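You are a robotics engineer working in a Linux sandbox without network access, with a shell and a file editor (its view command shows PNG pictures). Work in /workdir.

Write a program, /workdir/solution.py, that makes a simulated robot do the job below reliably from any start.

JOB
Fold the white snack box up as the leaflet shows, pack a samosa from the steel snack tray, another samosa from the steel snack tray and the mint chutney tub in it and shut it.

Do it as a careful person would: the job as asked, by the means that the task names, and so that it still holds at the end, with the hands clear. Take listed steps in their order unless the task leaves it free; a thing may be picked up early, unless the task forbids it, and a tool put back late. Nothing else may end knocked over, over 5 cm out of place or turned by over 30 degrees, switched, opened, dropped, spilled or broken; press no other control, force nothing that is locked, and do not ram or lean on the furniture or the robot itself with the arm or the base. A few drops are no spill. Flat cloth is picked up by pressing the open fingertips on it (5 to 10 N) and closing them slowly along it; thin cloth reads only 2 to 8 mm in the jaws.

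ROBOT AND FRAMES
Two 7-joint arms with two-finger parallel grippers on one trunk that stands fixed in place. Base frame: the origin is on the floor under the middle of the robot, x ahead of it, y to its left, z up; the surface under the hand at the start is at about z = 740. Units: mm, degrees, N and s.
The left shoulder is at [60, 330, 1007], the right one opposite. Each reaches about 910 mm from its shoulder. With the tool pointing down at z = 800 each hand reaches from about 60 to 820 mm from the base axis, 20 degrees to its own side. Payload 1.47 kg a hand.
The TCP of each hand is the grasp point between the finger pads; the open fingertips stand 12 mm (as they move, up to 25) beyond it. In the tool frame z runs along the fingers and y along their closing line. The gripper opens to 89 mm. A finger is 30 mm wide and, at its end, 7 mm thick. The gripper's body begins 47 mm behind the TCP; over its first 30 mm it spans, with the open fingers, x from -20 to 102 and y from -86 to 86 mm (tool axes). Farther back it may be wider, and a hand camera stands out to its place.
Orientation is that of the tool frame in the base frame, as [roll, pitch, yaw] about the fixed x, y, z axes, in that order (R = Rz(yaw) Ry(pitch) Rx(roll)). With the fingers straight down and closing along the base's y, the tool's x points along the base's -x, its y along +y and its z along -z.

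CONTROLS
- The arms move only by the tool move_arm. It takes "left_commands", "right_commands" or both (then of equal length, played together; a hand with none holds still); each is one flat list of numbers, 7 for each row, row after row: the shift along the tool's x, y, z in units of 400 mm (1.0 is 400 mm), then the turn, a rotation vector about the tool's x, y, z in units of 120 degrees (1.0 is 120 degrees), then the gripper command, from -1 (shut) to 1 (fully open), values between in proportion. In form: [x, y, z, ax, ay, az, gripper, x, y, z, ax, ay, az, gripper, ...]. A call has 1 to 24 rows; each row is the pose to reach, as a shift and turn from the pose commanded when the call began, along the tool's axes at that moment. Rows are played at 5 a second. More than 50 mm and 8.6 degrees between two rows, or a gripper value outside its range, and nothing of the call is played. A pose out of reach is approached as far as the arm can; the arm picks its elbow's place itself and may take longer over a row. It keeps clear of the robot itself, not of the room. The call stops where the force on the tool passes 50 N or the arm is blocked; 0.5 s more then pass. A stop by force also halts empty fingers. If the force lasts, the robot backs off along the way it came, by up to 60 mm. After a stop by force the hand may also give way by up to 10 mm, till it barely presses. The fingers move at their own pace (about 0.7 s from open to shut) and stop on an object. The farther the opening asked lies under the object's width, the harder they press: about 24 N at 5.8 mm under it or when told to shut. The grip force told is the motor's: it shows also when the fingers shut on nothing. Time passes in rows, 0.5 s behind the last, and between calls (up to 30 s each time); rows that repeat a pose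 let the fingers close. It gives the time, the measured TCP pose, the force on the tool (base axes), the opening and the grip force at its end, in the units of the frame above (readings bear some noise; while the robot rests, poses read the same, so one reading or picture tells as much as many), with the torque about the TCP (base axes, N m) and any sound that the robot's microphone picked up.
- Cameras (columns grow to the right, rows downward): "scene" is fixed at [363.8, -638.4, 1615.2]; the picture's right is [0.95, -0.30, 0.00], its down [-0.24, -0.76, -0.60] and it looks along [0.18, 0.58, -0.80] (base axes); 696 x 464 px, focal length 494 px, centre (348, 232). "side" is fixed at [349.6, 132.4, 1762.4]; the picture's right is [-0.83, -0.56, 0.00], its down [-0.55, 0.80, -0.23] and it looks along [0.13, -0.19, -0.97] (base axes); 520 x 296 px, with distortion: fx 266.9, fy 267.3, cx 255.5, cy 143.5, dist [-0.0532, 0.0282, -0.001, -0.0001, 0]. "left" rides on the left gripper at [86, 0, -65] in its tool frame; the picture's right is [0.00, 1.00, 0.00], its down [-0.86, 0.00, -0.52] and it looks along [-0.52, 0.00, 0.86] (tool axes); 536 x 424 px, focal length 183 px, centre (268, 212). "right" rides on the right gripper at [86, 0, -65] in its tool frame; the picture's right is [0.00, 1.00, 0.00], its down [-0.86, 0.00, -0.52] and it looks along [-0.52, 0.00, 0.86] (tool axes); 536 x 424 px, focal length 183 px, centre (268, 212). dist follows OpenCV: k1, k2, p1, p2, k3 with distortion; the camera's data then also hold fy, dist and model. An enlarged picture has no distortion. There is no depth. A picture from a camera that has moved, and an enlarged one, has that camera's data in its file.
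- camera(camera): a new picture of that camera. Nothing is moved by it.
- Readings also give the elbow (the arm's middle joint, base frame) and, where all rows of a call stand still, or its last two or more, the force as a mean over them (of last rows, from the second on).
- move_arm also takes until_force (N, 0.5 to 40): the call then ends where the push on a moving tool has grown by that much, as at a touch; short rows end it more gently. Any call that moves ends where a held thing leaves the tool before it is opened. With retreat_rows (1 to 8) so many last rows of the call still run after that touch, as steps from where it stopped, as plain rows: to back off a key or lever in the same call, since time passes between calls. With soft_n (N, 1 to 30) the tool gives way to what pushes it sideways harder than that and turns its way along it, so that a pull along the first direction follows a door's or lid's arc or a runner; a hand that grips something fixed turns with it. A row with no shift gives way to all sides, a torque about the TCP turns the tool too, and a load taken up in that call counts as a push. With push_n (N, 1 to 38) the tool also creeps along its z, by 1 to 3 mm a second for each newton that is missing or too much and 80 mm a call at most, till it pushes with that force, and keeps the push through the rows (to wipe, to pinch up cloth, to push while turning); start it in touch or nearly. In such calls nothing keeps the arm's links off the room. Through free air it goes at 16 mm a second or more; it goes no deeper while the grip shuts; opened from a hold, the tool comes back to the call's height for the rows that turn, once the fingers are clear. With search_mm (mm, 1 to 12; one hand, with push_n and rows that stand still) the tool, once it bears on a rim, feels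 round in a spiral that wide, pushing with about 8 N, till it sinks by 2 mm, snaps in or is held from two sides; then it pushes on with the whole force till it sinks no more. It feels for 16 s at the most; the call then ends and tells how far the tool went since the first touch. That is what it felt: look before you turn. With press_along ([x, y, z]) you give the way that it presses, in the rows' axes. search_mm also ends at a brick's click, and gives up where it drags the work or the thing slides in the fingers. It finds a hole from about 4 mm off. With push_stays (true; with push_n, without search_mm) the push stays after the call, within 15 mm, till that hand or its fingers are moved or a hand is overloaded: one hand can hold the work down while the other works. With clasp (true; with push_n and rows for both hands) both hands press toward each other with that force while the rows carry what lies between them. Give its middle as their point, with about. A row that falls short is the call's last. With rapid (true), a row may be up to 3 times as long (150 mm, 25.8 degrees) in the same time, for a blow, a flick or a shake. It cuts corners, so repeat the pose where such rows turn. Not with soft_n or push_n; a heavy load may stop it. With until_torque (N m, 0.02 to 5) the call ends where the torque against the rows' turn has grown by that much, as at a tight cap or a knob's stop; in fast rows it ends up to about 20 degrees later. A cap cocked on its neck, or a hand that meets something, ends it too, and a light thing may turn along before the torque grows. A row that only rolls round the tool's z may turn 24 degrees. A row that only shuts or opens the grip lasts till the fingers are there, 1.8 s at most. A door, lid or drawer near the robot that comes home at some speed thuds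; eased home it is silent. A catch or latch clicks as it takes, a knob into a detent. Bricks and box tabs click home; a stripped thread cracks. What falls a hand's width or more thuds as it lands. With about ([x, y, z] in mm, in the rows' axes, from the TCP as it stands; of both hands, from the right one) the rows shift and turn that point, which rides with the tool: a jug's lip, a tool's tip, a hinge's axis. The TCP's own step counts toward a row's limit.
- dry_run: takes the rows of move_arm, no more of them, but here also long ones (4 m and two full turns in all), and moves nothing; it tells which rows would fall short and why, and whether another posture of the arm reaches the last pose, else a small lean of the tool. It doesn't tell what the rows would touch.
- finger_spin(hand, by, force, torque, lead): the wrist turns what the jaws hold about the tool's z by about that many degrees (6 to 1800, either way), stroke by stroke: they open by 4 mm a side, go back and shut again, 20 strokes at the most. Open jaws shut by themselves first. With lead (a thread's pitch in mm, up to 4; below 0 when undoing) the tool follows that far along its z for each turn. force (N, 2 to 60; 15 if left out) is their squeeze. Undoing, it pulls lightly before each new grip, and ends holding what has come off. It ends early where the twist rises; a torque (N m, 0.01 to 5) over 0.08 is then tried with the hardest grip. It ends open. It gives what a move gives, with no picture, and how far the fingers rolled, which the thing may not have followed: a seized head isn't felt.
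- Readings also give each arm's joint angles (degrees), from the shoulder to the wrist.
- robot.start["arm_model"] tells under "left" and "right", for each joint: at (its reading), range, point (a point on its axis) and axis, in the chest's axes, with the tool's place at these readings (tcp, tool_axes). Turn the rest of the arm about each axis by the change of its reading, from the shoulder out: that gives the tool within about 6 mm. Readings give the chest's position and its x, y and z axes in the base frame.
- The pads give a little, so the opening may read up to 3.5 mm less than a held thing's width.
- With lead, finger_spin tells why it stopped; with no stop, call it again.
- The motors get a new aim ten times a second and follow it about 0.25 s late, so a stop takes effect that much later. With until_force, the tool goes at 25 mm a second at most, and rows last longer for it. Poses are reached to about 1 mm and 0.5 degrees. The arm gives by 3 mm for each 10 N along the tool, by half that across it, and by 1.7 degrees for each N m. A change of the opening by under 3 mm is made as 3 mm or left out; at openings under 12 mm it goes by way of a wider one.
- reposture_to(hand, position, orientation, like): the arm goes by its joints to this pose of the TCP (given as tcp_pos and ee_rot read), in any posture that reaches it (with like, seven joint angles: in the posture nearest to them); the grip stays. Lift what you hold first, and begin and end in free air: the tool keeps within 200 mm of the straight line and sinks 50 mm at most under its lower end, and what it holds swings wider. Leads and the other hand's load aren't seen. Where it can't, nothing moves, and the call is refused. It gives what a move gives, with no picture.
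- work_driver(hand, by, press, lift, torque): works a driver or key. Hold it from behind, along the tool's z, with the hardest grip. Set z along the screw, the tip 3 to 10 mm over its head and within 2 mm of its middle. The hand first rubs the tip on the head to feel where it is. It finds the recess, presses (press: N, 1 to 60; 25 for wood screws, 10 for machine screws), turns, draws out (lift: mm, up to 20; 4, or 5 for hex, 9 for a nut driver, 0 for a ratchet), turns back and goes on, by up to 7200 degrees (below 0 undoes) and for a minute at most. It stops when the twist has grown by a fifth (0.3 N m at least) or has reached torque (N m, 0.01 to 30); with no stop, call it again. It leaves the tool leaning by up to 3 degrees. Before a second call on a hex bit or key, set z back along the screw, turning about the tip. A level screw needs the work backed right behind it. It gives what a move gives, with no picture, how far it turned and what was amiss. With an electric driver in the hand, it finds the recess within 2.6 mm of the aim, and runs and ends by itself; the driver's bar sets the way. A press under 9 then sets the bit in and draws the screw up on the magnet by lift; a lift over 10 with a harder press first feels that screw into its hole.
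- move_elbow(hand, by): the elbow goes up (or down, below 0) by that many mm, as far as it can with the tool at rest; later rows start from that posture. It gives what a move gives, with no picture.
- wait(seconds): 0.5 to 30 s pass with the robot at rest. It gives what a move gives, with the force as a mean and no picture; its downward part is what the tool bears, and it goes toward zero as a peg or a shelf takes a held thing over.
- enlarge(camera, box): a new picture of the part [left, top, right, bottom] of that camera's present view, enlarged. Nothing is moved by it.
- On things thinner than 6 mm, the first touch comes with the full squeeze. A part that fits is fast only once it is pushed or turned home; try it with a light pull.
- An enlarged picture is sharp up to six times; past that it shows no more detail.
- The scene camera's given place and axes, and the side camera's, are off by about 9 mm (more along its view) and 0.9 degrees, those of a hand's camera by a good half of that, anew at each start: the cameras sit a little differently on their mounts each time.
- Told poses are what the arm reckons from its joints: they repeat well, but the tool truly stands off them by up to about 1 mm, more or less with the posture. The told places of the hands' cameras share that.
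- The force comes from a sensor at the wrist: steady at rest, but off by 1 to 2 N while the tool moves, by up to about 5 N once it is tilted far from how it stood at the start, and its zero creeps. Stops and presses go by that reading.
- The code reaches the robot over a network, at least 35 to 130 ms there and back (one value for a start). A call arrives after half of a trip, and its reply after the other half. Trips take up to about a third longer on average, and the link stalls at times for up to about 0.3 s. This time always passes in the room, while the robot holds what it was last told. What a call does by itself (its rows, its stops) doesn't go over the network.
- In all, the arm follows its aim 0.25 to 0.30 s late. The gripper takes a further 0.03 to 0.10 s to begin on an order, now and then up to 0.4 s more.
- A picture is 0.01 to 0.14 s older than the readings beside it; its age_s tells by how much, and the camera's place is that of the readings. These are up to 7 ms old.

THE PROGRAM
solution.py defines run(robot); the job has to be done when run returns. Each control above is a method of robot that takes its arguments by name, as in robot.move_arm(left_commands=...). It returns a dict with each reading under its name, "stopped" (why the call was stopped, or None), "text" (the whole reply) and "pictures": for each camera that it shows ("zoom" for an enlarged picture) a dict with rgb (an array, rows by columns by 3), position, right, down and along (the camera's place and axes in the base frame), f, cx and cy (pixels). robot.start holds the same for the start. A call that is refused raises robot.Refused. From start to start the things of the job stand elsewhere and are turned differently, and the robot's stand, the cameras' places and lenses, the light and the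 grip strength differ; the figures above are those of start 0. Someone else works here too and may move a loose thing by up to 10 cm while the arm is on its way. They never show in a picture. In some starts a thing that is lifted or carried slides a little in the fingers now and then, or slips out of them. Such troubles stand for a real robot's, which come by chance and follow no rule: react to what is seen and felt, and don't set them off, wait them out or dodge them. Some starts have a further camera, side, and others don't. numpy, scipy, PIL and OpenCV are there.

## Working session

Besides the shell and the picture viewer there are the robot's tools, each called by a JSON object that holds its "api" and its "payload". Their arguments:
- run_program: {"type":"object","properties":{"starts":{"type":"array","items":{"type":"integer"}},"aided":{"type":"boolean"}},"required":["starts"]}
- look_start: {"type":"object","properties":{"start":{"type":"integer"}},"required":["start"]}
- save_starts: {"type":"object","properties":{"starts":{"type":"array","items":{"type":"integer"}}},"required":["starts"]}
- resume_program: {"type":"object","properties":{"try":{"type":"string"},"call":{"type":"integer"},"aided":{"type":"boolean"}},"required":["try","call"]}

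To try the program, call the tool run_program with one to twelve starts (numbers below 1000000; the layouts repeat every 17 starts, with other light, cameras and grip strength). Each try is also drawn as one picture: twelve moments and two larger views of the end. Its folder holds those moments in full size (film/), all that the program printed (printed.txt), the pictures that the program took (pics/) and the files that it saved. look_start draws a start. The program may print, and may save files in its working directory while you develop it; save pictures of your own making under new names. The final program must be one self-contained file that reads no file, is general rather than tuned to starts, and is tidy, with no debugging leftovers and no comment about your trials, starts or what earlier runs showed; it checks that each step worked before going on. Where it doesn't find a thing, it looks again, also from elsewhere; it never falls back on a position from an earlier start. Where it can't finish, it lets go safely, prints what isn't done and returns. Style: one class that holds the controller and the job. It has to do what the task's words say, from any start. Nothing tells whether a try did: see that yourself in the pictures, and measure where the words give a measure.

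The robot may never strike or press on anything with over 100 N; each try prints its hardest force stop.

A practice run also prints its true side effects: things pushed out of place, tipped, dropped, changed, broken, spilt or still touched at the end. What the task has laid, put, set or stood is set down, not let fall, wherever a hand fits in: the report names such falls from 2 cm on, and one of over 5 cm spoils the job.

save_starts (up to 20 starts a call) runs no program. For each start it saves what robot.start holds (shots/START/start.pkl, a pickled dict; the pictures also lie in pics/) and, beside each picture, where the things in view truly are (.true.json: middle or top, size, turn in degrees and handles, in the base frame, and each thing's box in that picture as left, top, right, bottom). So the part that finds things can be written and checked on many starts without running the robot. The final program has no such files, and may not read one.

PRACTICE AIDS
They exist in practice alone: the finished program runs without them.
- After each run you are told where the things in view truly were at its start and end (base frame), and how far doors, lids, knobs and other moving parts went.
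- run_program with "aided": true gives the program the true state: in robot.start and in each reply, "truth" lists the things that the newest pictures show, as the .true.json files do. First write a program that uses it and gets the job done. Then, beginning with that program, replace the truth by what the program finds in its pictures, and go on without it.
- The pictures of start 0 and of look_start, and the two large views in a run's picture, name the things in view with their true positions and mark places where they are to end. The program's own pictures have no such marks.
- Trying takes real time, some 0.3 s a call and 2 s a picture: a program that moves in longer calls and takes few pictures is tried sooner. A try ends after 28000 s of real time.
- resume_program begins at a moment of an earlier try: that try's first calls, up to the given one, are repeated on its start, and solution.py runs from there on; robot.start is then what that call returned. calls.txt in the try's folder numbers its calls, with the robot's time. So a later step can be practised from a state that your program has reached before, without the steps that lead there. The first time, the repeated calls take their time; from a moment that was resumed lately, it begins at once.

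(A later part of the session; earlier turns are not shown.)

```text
truly, at the end (base frame, mm): white snack box middle [533.0, -68.0, 741.0], turned -172.0 degrees; samosa middle [487.0, -89.0, 752.0], turned 7.0 degrees; white snack box inside top [533.0, -70.0, 742.0], turned -172.0 degrees; samosa middle [585.0, -85.0, 752.0], turned -113.0 degrees; mint chutney tub middle [530.0, -46.0, 754.0], turned -115.0 degrees; white snack box wall top middle [523.0, 8.0, 797.0], turned to 88.8 degrees (shut 90.0, open 0.0); white snack box lid flap middle [523.0, 2.0, 775.0], turned to 88.6 degrees (shut 90.0, open 0.0); white snack box front wall middle [522.0, 11.0, 769.0], turned to 89.5 degrees (shut 90.0, open 0.0); white snack box inner wall middle [523.0, 6.0, 770.0], turned to 90.5 degrees (shut 90.0, open 0.0); white snack box left front ear middle [589.0, 17.0, 769.0], turned to 89.6 degrees (shut 90.0, open 0.0); white snack box right front ear middle [456.0, 0.0, 769.0], turned to 89.6 degrees (shut 90.0, open 0.0); white snack box lid middle [533.0, -74.0, 798.0], turned to 91.2 degrees (shut 90.0, open 0.0); white snack box left lid wing middle [622.0, -58.0, 776.0], turned to 95.8 degrees (shut 90.0, open 0.0); white snack box left side middle [628.0, -56.0, 769.0], turned to 89.4 degrees (shut 90.0, open 0.0); white snack box right side middle [437.0, -81.0, 769.0], turned to 89.6 degrees (shut 90.0, open 0.0); white snack box back wall middle [543.0, -148.0, 769.0], turned to 87.8 degrees (shut 90.0, open 0.0)
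truly, parts that move: white snack box right side turns from 90 (shut) to 0 (open) degrees: -0 at the start, -0 to 156.9 on the way, 89.6 at the end; white snack box inner wall turns from 90 (shut) to 0 (open) degrees: -0 at the start, -0 to 136.6 on the way, 90.5 at the end; white snack box right front ear turns from 90 (shut) to 0 (open) degrees: -0 at the start, -56.2 to 153.8 on the way, 89.6 at the end; white snack box right back ear turns from 90 (shut) to 0 (open) degrees: 0 at the start, -56.2 to 155.2 on the way, 89.5 at the end; white snack box wall top turns from 90 (shut) to 0 (open) degrees: -0 at the start, -0 to 90.2 on the way, 88.8 at the end; white snack box front wall turns from 90 (shut) to 0 (open) degrees: -0 at the start, -0.1 to 90.5 on the way, 89.5 at the end; white snack box back wall turns from 90 (shut) to 0 (open) degrees: -0 at the start, -0.2 to 90.5 on the way, 87.8 at the end; white snack box right lid wing turns from 90 (shut) to 0 (open) degrees: 0 at the start, 0 to 161.6 on the way, 93.9 at the end
The box is folded, packed and shut.
END 809.3 || front:90 top:89 inn:90 back:88 lid:91 flap:89 NS:90 NW:94 NBE:90 NFE:90 FS:89 FW:96 FBE:90 FFE:90 @533,-68,188

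start 7: the program ran to its end; ended at 942 s after 386 calls; force stops 0; side effects: none; picture: runs/070_start7/film.png
truly, at the start (base frame, mm): white snack box middle [461.0, -237.0, 741.0], turned 173.0 degrees; samosa middle [590.0, 116.0, 754.0], turned -46.0 degrees; white snack box inside top [461.0, -238.0, 742.0], turned 173.0 degrees; samosa middle [507.0, 131.0, 754.0], turned -96.0 degrees; mint chutney tub middle [674.0, 90.0, 756.0], turned -104.0 degrees; white snack box left side middle [584.0, -253.0, 741.0], turned to 0.0 degrees (shut 90.0, open 0.0); white snack box back wall middle [447.0, -343.0, 741.0], turned to -0.0 degrees (shut 90.0, open 0.0); white snack box left back ear middle [570.0, -358.0, 741.0], turned to 0.0 degrees (shut 90.0, open 0.0); white snack box front wall middle [475.0, -130.0, 741.0], turned to -0.0 degrees (shut 90.0, open 0.0); snack box leaflet middle [728.0, -227.0, 873.0], turned -103.0 degrees; white snack box left front ear middle [598.0, -147.0, 741.0], turned to -0.0 degrees (shut 90.0, open 0.0); white snack box wall top middle [479.0, -100.0, 741.0], turned to -0.0 degrees (shut 90.0, open 0.0); white snack box right side middle [338.0, -221.0, 741.0], turned to -0.0 degrees (shut 90.0, open 0.0); white snack box right back ear middle [324.0, -326.0, 741.0], turned to 0.0 degrees (shut 90.0, open 0.0); white snack box inner wall middle [483.0, -70.0, 741.0], turned to -0.0 degrees (shut 90.0, open 0.0); white snack box lid middle [433.0, -447.0, 741.0], turned to 0.0 degrees (shut 90.0, open 0.0)
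truly, at the end (base frame, mm): white snack box middle [401.0, -190.0, 741.0], turned -179.0 degrees; samosa middle [590.0, 116.0, 754.0], turned -46.0 degrees; white snack box inside top [401.0, -192.0, 742.0], turned -179.0 degrees; samosa middle [507.0, 131.0, 754.0], turned -96.0 degrees; mint chutney tub middle [674.0, 90.0, 756.0], turned -104.0 degrees; white snack box right back ear middle [335.0, -269.0, 769.0], turned to 89.2 degrees (shut 90.0, open 0.0); white snack box left back ear middle [468.0, -268.0, 769.0], turned to 88.0 degrees (shut 90.0, open 0.0); white snack box back wall middle [402.0, -298.0, 741.0], turned to 0.1 degrees (shut 90.0, open 0.0); white snack box right side middle [305.0, -192.0, 769.0], turned to 90.2 degrees (shut 90.0, open 0.0); white snack box inner wall middle [399.0, -104.0, 796.0], turned to 63.5 degrees (shut 90.0, open 0.0); white snack box left side middle [496.0, -189.0, 769.0], turned to 90.1 degrees (shut 90.0, open 0.0); white snack box wall top middle [399.0, -77.0, 787.0], turned to 51.4 degrees (shut 90.0, open 0.0); white snack box front wall middle [399.0, -93.0, 763.0], turned to 51.8 degrees (shut 90.0, open 0.0); white snack box right front ear middle [333.0, -114.0, 769.0], turned to 89.2 degrees (shut 90.0, open 0.0); white snack box left front ear middle [466.0, -112.0, 769.0], turned to 89.0 degrees (shut 90.0, open 0.0); white snack box lid middle [403.0, -402.0, 741.0], turned to -0.1 degrees (shut 90.0, open 0.0)
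truly, parts that move: white snack box left side turns from 90 (shut) to 0 (open) degrees: 0 at the start, 0 to 158 on the way, 90.1 at the end; white snack box back wall turns from 90 (shut) to 0 (open) degrees: -0 at the start, -0 to 0.3 on the way, 0.1 at the end; white snack box left back ear turns from 90 (shut) to 0 (open) degrees: 0 at the start, -59.4 to 153.4 on the way, 88 at the end; white snack box front wall turns from 90 (shut) to 0 (open) degrees: -0 at the start, -0.1 to 90.6 on the way, 51.8 at the end; white snack box left front ear turns from 90 (shut) to 0 (open) degrees: -0 at the start, -59.4 to 154.4 on the way, 89 at the end; white snack box wall top turns from 90 (shut) to 0 (open) degrees: -0 at the start, -0 to 92.3 on the way, 51.4 at the end; white snack box right side turns from 90 (shut) to 0 (open) degrees: -0 at the start, -0 to 157.6 on the way, 90.2 at the end; white snack box right back ear turns from 90 (shut) to 0 (open) degrees: 0 at the start, -58.8 to 155.4 on the way, 89.2 at the end
front wall: the front wall would not lock; trying again
front wall: the front wall would not lock; trying again
Stopped: the front wall would not lock. Not done: front wall, flap, far wing, near wing, back wall, packing, lid.
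END 941.6 || front:52 top:51 inn:64 NS:90 NBE:89 NFE:89 FS:90 FBE:88 FFE:89 @401,-190,181

start 9: the program ran to its end; ended at 424 s after 188 calls; force stops 2, the hardest at 50 N; side effects: snack tray was pushed out of place; picture: runs/070_start9/film.png
truly, at the start (base frame, mm): white snack box middle [550.0, -69.0, 741.0], turned 152.0 degrees; samosa middle [470.0, 167.0, 756.0], turned -78.0 degrees; white snack box inside top [549.0, -70.0, 742.0], turned 152.0 degrees; samosa middle [553.0, 178.0, 756.0], turned -28.0 degrees; mint chutney tub middle [642.0, 178.0, 757.0], turned -86.0 degrees; white snack box right back ear middle [391.0, -105.0, 741.0], turned to 0.0 degrees (shut 90.0, open 0.0); white snack box back wall middle [499.0, -164.0, 741.0], turned to -0.0 degrees (shut 90.0, open 0.0); white snack box right side middle [440.0, -11.0, 741.0], turned to 0.1 degrees (shut 90.0, open 0.0); white snack box right lid wing middle [348.0, -205.0, 741.0], turned to 0.0 degrees (shut 90.0, open 0.0); white snack box lid middle [450.0, -256.0, 741.0], turned to 0.0 degrees (shut 90.0, open 0.0); white snack box left back ear middle [609.0, -221.0, 741.0], turned to -0.0 degrees (shut 90.0, open 0.0); steel snack tray middle [552.0, 172.0, 747.0], turned -86.0 degrees; white snack box right front ear middle [491.0, 83.0, 741.0], turned to 0.0 degrees (shut 90.0, open 0.0); white snack box left lid wing middle [550.0, -313.0, 741.0], turned to -0.0 degrees (shut 90.0, open 0.0); white snack box left side middle [659.0, -127.0, 741.0], turned to -0.0 degrees (shut 90.0, open 0.0); white snack box front wall middle [601.0, 26.0, 741.0], turned to -0.1 degrees (shut 90.0, open 0.0)
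truly, at the end (base frame, mm): white snack box middle [512.0, -143.0, 741.0], turned -169.0 degrees; samosa middle [359.0, 151.0, 755.0], turned -116.0 degrees; white snack box inside top [513.0, -144.0, 742.0], turned -169.0 degrees; samosa middle [430.0, 109.0, 756.0], turned -66.0 degrees; mint chutney tub middle [520.0, 35.0, 758.0], turned -169.0 degrees; white snack box right back ear middle [461.0, -231.0, 769.0], turned to 89.4 degrees (shut 90.0, open 0.0); white snack box left back ear middle [593.0, -205.0, 769.0], turned to 90.5 degrees (shut 90.0, open 0.0); white snack box back wall middle [533.0, -248.0, 741.0], turned to -0.0 degrees (shut 90.0, open 0.0); white snack box right side middle [418.0, -161.0, 769.0], turned to 88.9 degrees (shut 90.0, open 0.0); white snack box left side middle [607.0, -124.0, 769.0], turned to 89.7 degrees (shut 90.0, open 0.0); white snack box right front ear middle [432.0, -79.0, 769.0], turned to 89.1 degrees (shut 90.0, open 0.0); white snack box left front ear middle [563.0, -54.0, 769.0], turned to 89.4 degrees (shut 90.0, open 0.0); white snack box lid middle [553.0, -350.0, 741.0], turned to 0.0 degrees (shut 90.0, open 0.0); white snack box inner wall middle [481.0, 22.0, 741.0], turned to -0.2 degrees (shut 90.0, open 0.0); white snack box front wall middle [492.0, -37.0, 741.0], turned to 0.2 degrees (shut 90.0, open 0.0); steel snack tray middle [428.0, 105.0, 747.0], turned -124.0 degrees
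truly, parts that move: white snack box right back ear turns from 90 (shut) to 0 (open) degrees: 0 at the start, -61.9 to 155.1 on the way, 89.4 at the end; white snack box back wall turns from 90 (shut) to 0 (open) degrees: -0 at the start, -0 to 0.2 on the way, -0 at the end; white snack box right side turns from 90 (shut) to 0 (open) degrees: 0.1 at the start, 0.1 to 158.5 on the way, 88.9 at the end; white snack box right lid wing turns from 90 (shut) to 0 (open) degrees: 0 at the start, 0 to 0.3 on the way, 0.2 at the end; white snack box lid turns from 90 (shut) to 0 (open) degrees: 0 at the start, -0.2 to 0 on the way, 0 at the end; white snack box left back ear turns from 90 (shut) to 0 (open) degrees: -0 at the start, -46.4 to 155 on the way, 90.5 at the end; white snack box right front ear turns from 90 (shut) to 0 (open) degrees: 0 at the start, -62 to 154.3 on the way, 89.1 at the end; white snack box left lid wing turns from 90 (shut) to 0 (open) degrees: -0 at the start, -0 to 0.3 on the way, 0.3 at the end
front wall: stopped in row 9 (left hand): the force on the tool passed its limit at 50 N (the readings are from after the stop); the commanded pose is now the measured one; trying again
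front wall: stopped in row 7 (left hand): the force on the tool passed its limit at 50 N (the readings are from after the stop); the commanded pose is now the measured one; trying again
Stopped: a panel could not be pried off the counter. Not done: front wall, flap, far wing, near wing, back wall, packing, lid.
END 423.8 || NS:89 NBE:89 NFE:89 FS:90 FBE:90 FFE:89 @512,-143,191

start 10: the program ran to its end; ended at 947 s after 426 calls; force stops 0; side effects: none; picture: runs/070_start10/film.png
truly, at the start (base frame, mm): white snack box middle [452.0, -56.0, 741.0], turned 152.0 degrees; samosa middle [493.0, 303.0, 754.0], turned -126.0 degrees; white snack box inside top [451.0, -57.0, 742.0], turned 152.0 degrees; samosa middle [556.0, 248.0, 754.0], turned -76.0 degrees; mint chutney tub middle [616.0, 183.0, 756.0], turned -134.0 degrees; steel snack tray middle [551.0, 245.0, 746.0], turned -134.0 degrees; white snack box back wall middle [400.0, -150.0, 741.0], turned to -0.0 degrees (shut 90.0, open 0.0); white snack box left side middle [561.0, -115.0, 741.0], turned to -0.0 degrees (shut 90.0, open 0.0); white snack box left back ear middle [510.0, -208.0, 741.0], turned to 0.0 degrees (shut 90.0, open 0.0); white snack box front wall middle [503.0, 39.0, 741.0], turned to -0.0 degrees (shut 90.0, open 0.0); white snack box right side middle [343.0, 3.0, 741.0], turned to -0.0 degrees (shut 90.0, open 0.0); white snack box right back ear middle [292.0, -90.0, 741.0], turned to 0.0 degrees (shut 90.0, open 0.0); white snack box lid middle [351.0, -242.0, 741.0], turned to 0.0 degrees (shut 90.0, open 0.0); white snack box wall top middle [518.0, 66.0, 741.0], turned to 0.0 degrees (shut 90.0, open 0.0); white snack box left front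 ear middle [611.0, -21.0, 741.0], turned to -0.0 degrees (shut 90.0, open 0.0); roti cloth middle [506.0, 581.0, 753.0], its own corners [[430.0, 586.0, 741.0], [506.0, 628.0, 741.0], [632.0, 632.0, 741.0], [519.0, 531.0, 741.0]], 30% lying open
truly, at the end (base frame, mm): white snack box middle [433.0, -78.0, 741.0], turned 179.0 degrees; samosa middle [393.0, -100.0, 752.0], turned -121.0 degrees; white snack box inside top [433.0, -79.0, 742.0], turned 179.0 degrees; samosa middle [483.0, -100.0, 752.0], turned -121.0 degrees; mint chutney tub middle [434.0, -50.0, 754.0], turned -105.0 degrees; white snack box lid flap middle [434.0, -10.0, 885.0], turned to -7.7 degrees (shut 90.0, open 0.0); white snack box wall top middle [434.0, 0.0, 797.0], turned to 87.5 degrees (shut 90.0, open 0.0); white snack box front wall middle [434.0, 2.0, 769.0], turned to 89.5 degrees (shut 90.0, open 0.0); white snack box inner wall middle [434.0, -3.0, 770.0], turned to 91.7 degrees (shut 90.0, open 0.0); white snack box left front ear middle [501.0, -1.0, 769.0], turned to 89.6 degrees (shut 90.0, open 0.0); white snack box right front ear middle [367.0, 0.0, 769.0], turned to 89.6 degrees (shut 90.0, open 0.0); white snack box lid middle [433.0, -95.0, 834.0], turned to 65.7 degrees (shut 90.0, open 0.0); white snack box left lid wing middle [523.0, -83.0, 816.0], turned to 96.6 degrees (shut 90.0, open 0.0); white snack box right lid wing middle [343.0, -80.0, 816.0], turned to 97.0 degrees (shut 90.0, open 0.0); white snack box left side middle [529.0, -79.0, 769.0], turned to 89.8 degrees (shut 90.0, open 0.0); white snack box right side middle [337.0, -77.0, 769.0], turned to 89.7 degrees (shut 90.0, open 0.0)
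truly, parts that move: white snack box back wall turns from 90 (shut) to 0 (open) degrees: -0 at the start, -0.2 to 90.4 on the way, 85.4 at the end; white snack box left side turns from 90 (shut) to 0 (open) degrees: -0 at the start, -0 to 155.2 on the way, 89.8 at the end; white snack box left back ear turns from 90 (shut) to 0 (open) degrees: 0 at the start, -48.4 to 156.9 on the way, 89.4 at the end; white snack box front wall turns from 90 (shut) to 0 (open) degrees: -0 at the start, -0.1 to 90.5 on the way, 89.5 at the end; white snack box right side turns from 90 (shut) to 0 (open) degrees: -0 at the start, -0 to 157.5 on the way, 89.7 at the end; white snack box right back ear turns from 90 (shut) to 0 (open) degrees: 0 at the start, -58.3 to 155.3 on the way, 89.4 at the end; white snack box lid turns from 90 (shut) to 0 (open) degrees: 0 at the start, -0.8 to 94.9 on the way, 65.7 at the end; white snack box wall top turns from 90 (shut) to 0 (open) degrees: 0 at the start, 0 to 89.7 on the way, 87.5 at the end
near wing: the near wing would not stay at its angle; trying again
lid: the lid has caught on something; trying again
lid: the lid has sprung open; trying again
Stopped: the lid has sprung open. Not done: lid.
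END 946.5 || front:90 top:88 inn:92 back:85 lid:66 flap:-8 NS:90 NW:97 NBE:89 NFE:90 FS:90 FW:97 FBE:89 FFE:90 @433,-78,179

start 11: the program ran to its end; ended at 398 s after 169 calls; force stops 0; side effects: snack box is still touched; snack box inner is still touched; picture: runs/070_start11/film.png
truly, at the start (base frame, mm): white snack box middle [422.0, -239.0, 741.0], turned -151.0 degrees; samosa middle [312.0, 59.0, 754.0], turned -81.0 degrees; white snack box inside top [423.0, -240.0, 742.0], turned -151.0 degrees; samosa middle [396.0, 64.0, 754.0], turned -31.0 degrees; mint chutney tub middle [484.0, 59.0, 756.0], turned -89.0 degrees; white snack box back wall middle [474.0, -333.0, 741.0], turned to -0.0 degrees (shut 90.0, open 0.0); steel snack tray middle [394.0, 59.0, 746.0], turned -89.0 degrees; white snack box right side middle [313.0, -298.0, 741.0], turned to -0.0 degrees (shut 90.0, open 0.0); white snack box right back ear middle [365.0, -392.0, 741.0], turned to 0.0 degrees (shut 90.0, open 0.0); white snack box left side middle [531.0, -179.0, 741.0], turned to 0.0 degrees (shut 90.0, open 0.0); white snack box left back ear middle [582.0, -273.0, 741.0], turned to 0.0 degrees (shut 90.0, open 0.0); white snack box front wall middle [370.0, -144.0, 741.0], turned to -0.0 degrees (shut 90.0, open 0.0); white snack box lid middle [524.0, -424.0, 741.0], turned to 0.0 degrees (shut 90.0, open 0.0); white snack box wall top middle [356.0, -118.0, 741.0], turned to -0.0 degrees (shut 90.0, open 0.0); white snack box left front ear middle [479.0, -86.0, 741.0], turned to -0.0 degrees (shut 90.0, open 0.0); white snack box right front ear middle [262.0, -205.0, 741.0], turned to -0.0 degrees (shut 90.0, open 0.0)
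truly, at the end (base frame, mm): white snack box middle [316.0, -260.0, 741.0], turned -173.0 degrees; samosa middle [312.0, 59.0, 754.0], turned -81.0 degrees; white snack box inside top [316.0, -261.0, 742.0], turned -173.0 degrees; samosa middle [396.0, 64.0, 754.0], turned -31.0 degrees; mint chutney tub middle [484.0, 59.0, 756.0], turned -89.0 degrees; white snack box wall top middle [306.0, -180.0, 799.0], turned to 30.5 degrees (shut 90.0, open 0.0); white snack box inner wall middle [308.0, -198.0, 779.0], turned to 114.6 degrees (shut 90.0, open 0.0); white snack box front wall middle [306.0, -180.0, 769.0], turned to 88.0 degrees (shut 90.0, open 0.0); white snack box back wall middle [329.0, -367.0, 741.0], turned to 0.2 degrees (shut 90.0, open 0.0); white snack box right front ear middle [241.0, -191.0, 768.0], turned to 89.6 degrees (shut 90.0, open 0.0); white snack box left back ear middle [391.0, -330.0, 768.0], turned to 87.8 degrees (shut 90.0, open 0.0); white snack box right back ear middle [260.0, -345.0, 768.0], turned to 89.7 degrees (shut 90.0, open 0.0); white snack box left front ear middle [373.0, -175.0, 768.0], turned to 89.6 degrees (shut 90.0, open 0.0); white snack box left side middle [411.0, -248.0, 769.0], turned to 90.6 degrees (shut 90.0, open 0.0); white snack box right side middle [221.0, -272.0, 769.0], turned to 90.5 degrees (shut 90.0, open 0.0); white snack box lid middle [342.0, -470.0, 741.0], turned to -0.2 degrees (shut 90.0, open 0.0)
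truly, parts that move: white snack box back wall turns from 90 (shut) to 0 (open) degrees: -0 at the start, -0.1 to 0.2 on the way, 0.2 at the end; white snack box right side turns from 90 (shut) to 0 (open) degrees: -0 at the start, -0 to 157 on the way, 90.5 at the end; white snack box right back ear turns from 90 (shut) to 0 (open) degrees: 0 at the start, -56.6 to 155.7 on the way, 89.7 at the end; white snack box left side turns from 90 (shut) to 0 (open) degrees: 0 at the start, 0 to 158.1 on the way, 90.6 at the end; white snack box left back ear turns from 90 (shut) to 0 (open) degrees: 0 at the start, -59.7 to 152.4 on the way, 87.8 at the end; white snack box front wall turns from 90 (shut) to 0 (open) degrees: -0 at the start, -0.2 to 90.5 on the way, 88 at the end; white snack box lid turns from 90 (shut) to 0 (open) degrees: 0 at the start, -0.2 to 0.1 on the way, -0.2 at the end; white snack box wall top turns from 90 (shut) to 0 (open) degrees: -0 at the start, -0 to 47.4 on the way, 30.5 at the end
front wall: the left arm fell short of its pose; trying again
Stopped: the left arm fell short of its pose. Not done: front wall, flap, far wing, near wing, back wall, packing, lid.
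The hands could not be taken clear: the left arm fell short of its pose.
END 398.0 || front:88 top:30 inn:115 NS:90 NBE:90 NFE:90 FS:91 FBE:88 FFE:90 @316,-260,187

start 12: the program ran to its end; ended at 746 s after 340 calls; force stops 0; side effects: none; picture: runs/070_start12/film.png
truly, at the start (base frame, mm): white snack box middle [492.0, -145.0, 741.0], turned 151.0 degrees; samosa middle [585.0, 330.0, 754.0], turned -171.0 degrees; white snack box inside top [492.0, -146.0, 742.0], turned 151.0 degrees; samosa middle [592.0, 247.0, 754.0], turned -121.0 degrees; mint chutney tub middle [588.0, 158.0, 756.0], turned -179.0 degrees; white snack box right side middle [384.0, -85.0, 741.0], turned to 0.0 degrees (shut 90.0, open 0.0); white snack box front wall middle [545.0, -51.0, 741.0], turned to -0.0 degrees (shut 90.0, open 0.0); white snack box right front ear middle [436.0, 8.0, 741.0], turned to -0.0 degrees (shut 90.0, open 0.0); white snack box wall top middle [559.0, -24.0, 741.0], turned to -0.0 degrees (shut 90.0, open 0.0); white snack box back wall middle [440.0, -239.0, 741.0], turned to -0.0 degrees (shut 90.0, open 0.0); white snack box right back ear middle [333.0, -179.0, 741.0], turned to 0.0 degrees (shut 90.0, open 0.0); white snack box inner wall middle [574.0, 2.0, 741.0], turned to -0.0 degrees (shut 90.0, open 0.0); white snack box left side middle [601.0, -205.0, 741.0], turned to -0.0 degrees (shut 90.0, open 0.0); white snack box left front ear middle [652.0, -112.0, 741.0], turned to -0.0 degrees (shut 90.0, open 0.0); white snack box left back ear middle [549.0, -298.0, 741.0], turned to 0.0 degrees (shut 90.0, open 0.0); white snack box lid middle [390.0, -330.0, 741.0], turned to -0.0 degrees (shut 90.0,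 open 0.0)
truly, at the end (base frame, mm): white snack box middle [475.0, -114.0, 741.0], turned 178.0 degrees; samosa middle [420.0, -137.0, 752.0], turned 118.0 degrees; samosa middle [526.0, -139.0, 752.0], turned -122.0 degrees; mint chutney tub middle [474.0, -91.0, 754.0], turned -121.0 degrees; white snack box wall top middle [477.0, -37.0, 797.0], turned to 87.0 degrees (shut 90.0, open 0.0); white snack box lid flap middle [477.0, -43.0, 774.0], turned to 87.9 degrees (shut 90.0, open 0.0); white snack box front wall middle [477.0, -35.0, 769.0], turned to 89.5 degrees (shut 90.0, open 0.0); white snack box inner wall middle [477.0, -40.0, 770.0], turned to 92.3 degrees (shut 90.0, open 0.0); white snack box left front ear middle [544.0, -39.0, 769.0], turned to 89.6 degrees (shut 90.0, open 0.0); white snack box right front ear middle [410.0, -35.0, 769.0], turned to 89.6 degrees (shut 90.0, open 0.0); white snack box lid middle [474.0, -120.0, 797.0], turned to 91.9 degrees (shut 90.0, open 0.0); white snack box left lid wing middle [565.0, -119.0, 775.0], turned to 95.5 degrees (shut 90.0, open 0.0); white snack box right lid wing middle [384.0, -113.0, 775.0], turned to 94.2 degrees (shut 90.0, open 0.0); white snack box left side middle [571.0, -117.0, 769.0], turned to 89.9 degrees (shut 90.0, open 0.0); white snack box right side middle [379.0, -112.0, 769.0], turned to 90.1 degrees (shut 90.0, open 0.0); white snack box back wall middle [472.0, -195.0, 769.0], turned to 87.9 degrees (shut 90.0, open 0.0)
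truly, parts that move: white snack box right side turns from 90 (shut) to 0 (open) degrees: 0 at the start, 0 to 157.9 on the way, 90.1 at the end; white snack box front wall turns from 90 (shut) to 0 (open) degrees: -0 at the start, -0.1 to 90.5 on the way, 89.5 at the end; white snack box right front ear turns from 90 (shut) to 0 (open) degrees: -0 at the start, -60 to 153.5 on the way, 89.6 at the end; white snack box wall top turns from 90 (shut) to 0 (open) degrees: -0 at the start, -0 to 88.7 on the way, 87 at the end; white snack box back wall turns from 90 (shut) to 0 (open) degrees: -0 at the start, -0.2 to 90.4 on the way, 87.9 at the end; white snack box right back ear turns from 90 (shut) to 0 (open) degrees: 0 at the start, -59.9 to 155.1 on the way, 89.5 at the end; white snack box inner wall turns from 90 (shut) to 0 (open) degrees: -0 at the start, -0 to 139.3 on the way, 92.3 at the end; white snack box left side turns from 90 (shut) to 0 (open) degrees: -0 at the start, -0 to 155.3 on the way, 89.9 at the end
The box is folded, packed and shut.
END 746.2 || front:90 top:87 inn:92 back:88 lid:92 flap:88 NS:90 NW:94 NBE:90 NFE:90 FS:90 FW:96 FBE:90 FFE:90 @475,-114,178

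start 13: the program ran to its end; ended at 884 s after 399 calls; force stops 0; side effects: none; picture: runs/070_start13/film.png
truly, at the start (base frame, mm): white snack box middle [415.0, -154.0, 741.0], turned 164.0 degrees; samosa middle [432.0, 256.0, 754.0], turned -129.0 degrees; white snack box inside top [415.0, -155.0, 742.0], turned 164.0 degrees; samosa middle [492.0, 198.0, 754.0], turned -79.0 degrees; mint chutney tub middle [548.0, 129.0, 756.0], turned -137.0 degrees; white snack box left side middle [534.0, -189.0, 741.0], turned to 0.0 degrees (shut 90.0, open 0.0); white snack box left back ear middle [503.0, -291.0, 741.0], turned to 0.0 degrees (shut 90.0, open 0.0); white snack box back wall middle [384.0, -257.0, 741.0], turned to -0.0 degrees (shut 90.0, open 0.0); white snack box left front ear middle [564.0, -87.0, 741.0], turned to -0.0 degrees (shut 90.0, open 0.0); white snack box left lid wing middle [464.0, -393.0, 741.0], turned to 0.0 degrees (shut 90.0, open 0.0); snack box leaflet middle [782.0, -132.0, 873.0], turned -100.0 degrees; white snack box front wall middle [445.0, -50.0, 741.0], turned to -0.0 degrees (shut 90.0, open 0.0); white snack box lid middle [355.0, -357.0, 741.0], turned to -0.0 degrees (shut 90.0, open 0.0); steel snack tray middle [487.0, 195.0, 746.0], turned -137.0 degrees; white snack box wall top middle [454.0, -21.0, 741.0], turned to -0.0 degrees (shut 90.0, open 0.0); white snack box inner wall middle [462.0, 7.0, 741.0], turned to -0.0 degrees (shut 90.0, open 0.0)
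truly, at the end (base frame, mm): white snack box middle [431.0, -148.0, 741.0], turned 178.0 degrees; samosa middle [390.0, -171.0, 752.0], turned -123.0 degrees; white snack box inside top [431.0, -150.0, 742.0], turned 178.0 degrees; samosa middle [480.0, -174.0, 752.0], turned -122.0 degrees; mint chutney tub middle [430.0, -124.0, 754.0], turned -109.0 degrees; white snack box wall top middle [433.0, -71.0, 797.0], turned to 89.0 degrees (shut 90.0, open 0.0); white snack box lid flap middle [433.0, -77.0, 774.0], turned to 88.1 degrees (shut 90.0, open 0.0); white snack box front wall middle [433.0, -69.0, 769.0], turned to 89.5 degrees (shut 90.0, open 0.0); white snack box inner wall middle [433.0, -74.0, 770.0], turned to 90.3 degrees (shut 90.0, open 0.0); white snack box right front ear middle [366.0, -69.0, 769.0], turned to 89.6 degrees (shut 90.0, open 0.0); white snack box left front ear middle [500.0, -73.0, 769.0], turned to 89.6 degrees (shut 90.0, open 0.0); white snack box lid middle [431.0, -154.0, 797.0], turned to 91.7 degrees (shut 90.0, open 0.0); white snack box right lid wing middle [341.0, -147.0, 776.0], turned to 98.0 degrees (shut 90.0, open 0.0); white snack box left lid wing middle [521.0, -152.0, 776.0], turned to 96.0 degrees (shut 90.0, open 0.0); white snack box right side middle [335.0, -146.0, 769.0], turned to 89.4 degrees (shut 90.0, open 0.0); white snack box left side middle [527.0, -151.0, 769.0], turned to 89.4 degrees (shut 90.0, open 0.0)
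truly, parts that move: white snack box left side turns from 90 (shut) to 0 (open) degrees: 0 at the start, 0 to 155.6 on the way, 89.4 at the end; white snack box left back ear turns from 90 (shut) to 0 (open) degrees: 0 at the start, -50.3 to 153.7 on the way, 89.5 at the end; white snack box back wall turns from 90 (shut) to 0 (open) degrees: -0 at the start, -0.2 to 90.4 on the way, 87.9 at the end; white snack box left front ear turns from 90 (shut) to 0 (open) degrees: -0 at the start, -50.3 to 154.5 on the way, 89.6 at the end; white snack box left lid wing turns from 90 (shut) to 0 (open) degrees: 0 at the start, 0 to 165.5 on the way, 96 at the end; white snack box front wall turns from 90 (shut) to 0 (open) degrees: -0 at the start, -0.1 to 90.5 on the way, 89.5 at the end; white snack box lid turns from 90 (shut) to 0 (open) degrees: -0 at the start, -1 to 92 on the way, 91.7 at the end; white snack box wall top turns from 90 (shut) to 0 (open) degrees: -0 at the start, -0 to 90 on the way, 89 at the end
near wing: the near wing would not stay at its angle; trying again
The box is folded, packed and shut.
END 883.6 || front:90 top:89 inn:90 back:88 lid:92 flap:88 NS:89 NW:98 NBE:90 NFE:90 FS:89 FW:96 FBE:90 FFE:90 @431,-148,178

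start 14: the program ran to its end; ended at 747 s after 341 calls; force stops 0; side effects: none; picture: runs/070_start14/film.png
truly, at the start (base frame, mm): white snack box middle [480.0, -107.0, 741.0], turned 143.0 degrees; samosa middle [617.0, 245.0, 754.0], turned -50.0 degrees; white snack box inside top [479.0, -108.0, 742.0], turned 143.0 degrees; samosa middle [535.0, 267.0, 754.0], turned -100.0 degrees; mint chutney tub middle [699.0, 213.0, 756.0], turned -108.0 degrees; white snack box back wall middle [415.0, -192.0, 741.0], turned to -0.0 degrees (shut 90.0, open 0.0); white snack box right back ear middle [317.0, -117.0, 741.0], turned to 0.0 degrees (shut 90.0, open 0.0); white snack box left back ear middle [514.0, -266.0, 741.0], turned to 0.0 degrees (shut 90.0, open 0.0); white snack box lid middle [352.0, -275.0, 741.0], turned to -0.0 degrees (shut 90.0, open 0.0); white snack box right side middle [381.0, -32.0, 741.0], turned to 0.0 degrees (shut 90.0, open 0.0); white snack box left side middle [579.0, -182.0, 741.0], turned to -0.0 degrees (shut 90.0, open 0.0); white snack box right lid wing middle [258.0, -209.0, 741.0], turned to 0.0 degrees (shut 90.0, open 0.0); white snack box front wall middle [545.0, -21.0, 741.0], turned to -0.0 degrees (shut 90.0, open 0.0); white snack box left lid wing middle [441.0, -348.0, 741.0], turned to 0.0 degrees (shut 90.0, open 0.0); white snack box wall top middle [564.0, 3.0, 741.0], turned to -0.0 degrees (shut 90.0, open 0.0); white snack box right front ear middle [446.0, 53.0, 741.0], turned to -0.0 degrees (shut 90.0, open 0.0)
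truly, at the end (base frame, mm): white snack box middle [481.0, -103.0, 741.0], turned 176.0 degrees; samosa middle [438.0, -125.0, 752.0], turned -124.0 degrees; white snack box inside top [480.0, -104.0, 742.0], turned 176.0 degrees; samosa middle [523.0, -120.0, 752.0], turned -5.0 degrees; mint chutney tub middle [481.0, -78.0, 754.0], turned -83.0 degrees; white snack box wall top middle [486.0, -25.0, 797.0], turned to 88.4 degrees (shut 90.0, open 0.0); white snack box lid flap middle [486.0, -32.0, 775.0], turned to 88.4 degrees (shut 90.0, open 0.0); white snack box front wall middle [486.0, -23.0, 769.0], turned to 89.5 degrees (shut 90.0, open 0.0); white snack box inner wall middle [486.0, -28.0, 770.0], turned to 90.9 degrees (shut 90.0, open 0.0); white snack box right front ear middle [419.0, -21.0, 769.0], turned to 89.6 degrees (shut 90.0, open 0.0); white snack box left front ear middle [553.0, -31.0, 769.0], turned to 89.6 degrees (shut 90.0, open 0.0); white snack box lid middle [480.0, -108.0, 798.0], turned to 91.4 degrees (shut 90.0, open 0.0); white snack box left lid wing middle [570.0, -111.0, 776.0], turned to 96.7 degrees (shut 90.0, open 0.0); white snack box right lid wing middle [390.0, -98.0, 776.0], turned to 94.1 degrees (shut 90.0, open 0.0); white snack box left side middle [576.0, -110.0, 769.0], turned to 89.9 degrees (shut 90.0, open 0.0); white snack box right side middle [385.0, -96.0, 769.0], turned to 89.4 degrees (shut 90.0, open 0.0)
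truly, parts that move: white snack box back wall turns from 90 (shut) to 0 (open) degrees: -0 at the start, -0.2 to 90.4 on the way, 87.8 at the end; white snack box right back ear turns from 90 (shut) to 0 (open) degrees: 0 at the start, -60.9 to 155.4 on the way, 89.5 at the end; white snack box left back ear turns from 90 (shut) to 0 (open) degrees: 0 at the start, -51.5 to 154.5 on the way, 89.5 at the end; white snack box lid turns from 90 (shut) to 0 (open) degrees: -0 at the start, -1.4 to 92 on the way, 91.4 at the end; white snack box right side turns from 90 (shut) to 0 (open) degrees: 0 at the start, 0 to 158.2 on the way, 89.4 at the end; white snack box left side turns from 90 (shut) to 0 (open) degrees: -0 at the start, -0 to 155.9 on the way, 89.9 at the end; white snack box right lid wing turns from 90 (shut) to 0 (open) degrees: 0 at the start, 0 to 161.7 on the way, 94.1 at the end; white snack box front wall turns from 90 (shut) to 0 (open) degrees: -0 at the start, -0.1 to 90.5 on the way, 89.5 at the end
The box is folded, packed and shut.
END 747.5 || front:90 top:88 inn:91 back:88 lid:91 flap:88 NS:89 NW:94 NBE:90 NFE:90 FS:90 FW:97 FBE:90 FFE:90 @481,-103,176

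start 15: the program ran to its end; ended at 784 s after 350 calls; force stops 0; side effects: none; picture: runs/070_start15/film.png
truly, at the start (base frame, mm): white snack box middle [555.0, -158.0, 741.0], turned 159.0 degrees; samosa middle [765.0, 139.0, 754.0], turned 52.0 degrees; white snack box inside top [554.0, -159.0, 742.0], turned 159.0 degrees; samosa middle [703.0, 196.0, 754.0], turned 102.0 degrees; mint chutney tub middle [647.0, 264.0, 756.0], turned 44.0 degrees; white snack box right side middle [439.0, -114.0, 741.0], turned to 0.0 degrees (shut 90.0, open 0.0); white snack box right back ear middle [401.0, -214.0, 741.0], turned to 0.0 degrees (shut 90.0, open 0.0); white snack box right front ear middle [477.0, -15.0, 741.0], turned to -0.0 degrees (shut 90.0, open 0.0); white snack box back wall middle [517.0, -259.0, 741.0], turned to -0.0 degrees (shut 90.0, open 0.0); white snack box front wall middle [593.0, -57.0, 741.0], turned to -0.0 degrees (shut 90.0, open 0.0); white snack box right lid wing middle [371.0, -319.0, 741.0], turned to 0.0 degrees (shut 90.0, open 0.0); white snack box wall top middle [604.0, -29.0, 741.0], turned to -0.0 degrees (shut 90.0, open 0.0); white snack box lid middle [480.0, -356.0, 741.0], turned to 0.0 degrees (shut 90.0, open 0.0); white snack box inner wall middle [614.0, -1.0, 741.0], turned to -0.0 degrees (shut 90.0, open 0.0); white snack box left side middle [671.0, -202.0, 741.0], turned to 0.0 degrees (shut 90.0, open 0.0); white snack box left back ear middle [633.0, -301.0, 741.0], turned to 0.0 degrees (shut 90.0, open 0.0)
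truly, at the end (base frame, mm): white snack box middle [507.0, -76.0, 741.0], turned -177.0 degrees; samosa middle [456.0, -104.0, 752.0], turned 122.0 degrees; white snack box inside top [508.0, -78.0, 742.0], turned -177.0 degrees; samosa middle [553.0, -89.0, 752.0], turned 1.0 degrees; mint chutney tub middle [508.0, -53.0, 754.0], turned 61.0 degrees; white snack box wall top middle [504.0, 1.0, 797.0], turned to 87.1 degrees (shut 90.0, open 0.0); white snack box lid flap middle [504.0, -5.0, 774.0], turned to 88.2 degrees (shut 90.0, open 0.0); white snack box front wall middle [504.0, 3.0, 769.0], turned to 89.5 degrees (shut 90.0, open 0.0); white snack box inner wall middle [504.0, -2.0, 770.0], turned to 92.1 degrees (shut 90.0, open 0.0); white snack box left front ear middle [571.0, 4.0, 769.0], turned to 89.6 degrees (shut 90.0, open 0.0); white snack box right front ear middle [438.0, -2.0, 769.0], turned to 89.6 degrees (shut 90.0, open 0.0); white snack box lid middle [508.0, -82.0, 798.0], turned to 91.6 degrees (shut 90.0, open 0.0); white snack box left lid wing middle [598.0, -74.0, 776.0], turned to 96.1 degrees (shut 90.0, open 0.0); white snack box right lid wing middle [418.0, -82.0, 776.0], turned to 96.5 degrees (shut 90.0, open 0.0); white snack box left side middle [604.0, -72.0, 769.0], turned to 89.4 degrees (shut 90.0, open 0.0); white snack box right side middle [412.0, -81.0, 769.0], turned to 90.2 degrees (shut 90.0, open 0.0)
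truly, parts that move: white snack box right side turns from 90 (shut) to 0 (open) degrees: 0 at the start, 0 to 157.2 on the way, 90.2 at the end; white snack box right back ear turns from 90 (shut) to 0 (open) degrees: 0 at the start, -57.4 to 155.1 on the way, 89.5 at the end; white snack box right front ear turns from 90 (shut) to 0 (open) degrees: -0 at the start, -57.5 to 153.7 on the way, 89.6 at the end; white snack box back wall turns from 90 (shut) to 0 (open) degrees: -0 at the start, -0.2 to 90.5 on the way, 87.9 at the end; white snack box front wall turns from 90 (shut) to 0 (open) degrees: -0 at the start, -0.1 to 90.5 on the way, 89.5 at the end; white snack box right lid wing turns from 90 (shut) to 0 (open) degrees: 0 at the start, 0 to 171.9 on the way, 96.5 at the end; white snack box wall top turns from 90 (shut) to 0 (open) degrees: -0 at the start, -0 to 89 on the way, 87.1 at the end; white snack box lid turns from 90 (shut) to 0 (open) degrees: 0 at the start, -2.1 to 91.9 on the way, 91.6 at the end
The box is folded, packed and shut.
END 784.3 || front:90 top:87 inn:92 back:88 lid:92 flap:88 NS:90 NW:96 NBE:90 NFE:90 FS:89 FW:96 FBE:90 FFE:90 @507,-76,183

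start 16: the program ran to its end; ended at 771 s after 349 calls; force stops 0; side effects: none; picture: runs/070_start16/film.png
truly, at the start (base frame, mm): white snack box middle [473.0, -171.0, 741.0], turned 171.0 degrees; samosa middle [618.0, 134.0, 754.0], turned 166.0 degrees; white snack box inside top [473.0, -172.0, 742.0], turned 171.0 degrees; samosa middle [696.0, 164.0, 754.0], turned 116.0 degrees; mint chutney tub middle [532.0, 111.0, 756.0], turned 108.0 degrees; white snack box right side middle [350.0, -153.0, 741.0], turned to -0.0 degrees (shut 90.0, open 0.0); white snack box front wall middle [489.0, -65.0, 741.0], turned to -0.0 degrees (shut 90.0, open 0.0); white snack box back wall middle [457.0, -278.0, 741.0], turned to -0.0 degrees (shut 90.0, open 0.0); white snack box right front ear middle [366.0, -47.0, 741.0], turned to -0.0 degrees (shut 90.0, open 0.0); white snack box right back ear middle [335.0, -258.0, 741.0], turned to 0.0 degrees (shut 90.0, open 0.0); white snack box wall top middle [494.0, -35.0, 741.0], turned to 0.0 degrees (shut 90.0, open 0.0); white snack box left side middle [596.0, -190.0, 741.0], turned to 0.0 degrees (shut 90.0, open 0.0); white snack box inner wall middle [498.0, -5.0, 741.0], turned to 0.0 degrees (shut 90.0, open 0.0); steel snack tray middle [618.0, 140.0, 746.0], turned 108.0 degrees; white snack box left front ear middle [611.0, -84.0, 741.0], turned to -0.0 degrees (shut 90.0, open 0.0); white snack box left back ear middle [579.0, -295.0, 741.0], turned to 0.0 degrees (shut 90.0, open 0.0)
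truly, at the end (base frame, mm): white snack box middle [433.0, -171.0, 741.0], turned -179.0 degrees; samosa middle [391.0, -197.0, 752.0], turned -119.0 degrees; white snack box inside top [433.0, -172.0, 742.0], turned -179.0 degrees; samosa middle [473.0, -194.0, 752.0], turned 121.0 degrees; mint chutney tub middle [430.0, -149.0, 754.0], turned 124.0 degrees; white snack box wall top middle [431.0, -93.0, 797.0], turned to 88.0 degrees (shut 90.0, open 0.0); white snack box lid flap middle [432.0, -99.0, 773.0], turned to 87.9 degrees (shut 90.0, open 0.0); white snack box front wall middle [431.0, -91.0, 769.0], turned to 89.5 degrees (shut 90.0, open 0.0); white snack box inner wall middle [431.0, -96.0, 770.0], turned to 91.3 degrees (shut 90.0, open 0.0); white snack box left front ear middle [498.0, -92.0, 769.0], turned to 89.6 degrees (shut 90.0, open 0.0); white snack box right front ear middle [365.0, -95.0, 769.0], turned to 89.6 degrees (shut 90.0, open 0.0); white snack box lid middle [433.0, -176.0, 797.0], turned to 92.0 degrees (shut 90.0, open 0.0); white snack box left lid wing middle [524.0, -170.0, 775.0], turned to 95.5 degrees (shut 90.0, open 0.0); white snack box right lid wing middle [343.0, -174.0, 775.0], turned to 96.6 degrees (shut 90.0, open 0.0); white snack box left side middle [529.0, -168.0, 769.0], turned to 90.1 degrees (shut 90.0, open 0.0); white snack box right side middle [337.0, -173.0, 769.0], turned to 90.2 degrees (shut 90.0, open 0.0)
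truly, parts that move: white snack box right side turns from 90 (shut) to 0 (open) degrees: -0 at the start, -0 to 156.5 on the way, 90.2 at the end; white snack box front wall turns from 90 (shut) to 0 (open) degrees: -0 at the start, -0.1 to 90.5 on the way, 89.5 at the end; white snack box back wall turns from 90 (shut) to 0 (open) degrees: -0 at the start, -0.2 to 90.4 on the way, 87.9 at the end; white snack box right front ear turns from 90 (shut) to 0 (open) degrees: -0 at the start, -54.9 to 154 on the way, 89.6 at the end; white snack box right back ear turns from 90 (shut) to 0 (open) degrees: 0 at the start, -54.9 to 154.2 on the way, 89.5 at the end; white snack box wall top turns from 90 (shut) to 0 (open) degrees: 0 at the start, 0 to 89.5 on the way, 88 at the end; white snack box left side turns from 90 (shut) to 0 (open) degrees: 0 at the start, 0 to 155.8 on the way, 90.1 at the end; white snack box inner wall turns from 90 (shut) to 0 (open) degrees: 0 at the start, 0 to 137.1 on the way, 91.3 at the end
The box is folded, packed and shut.
END 770.7 || front:90 top:88 inn:91 back:88 lid:92 flap:88 NS:90 NW:97 NBE:90 NFE:90 FS:90 FW:96 FBE:90 FFE:90 @433,-171,181
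```

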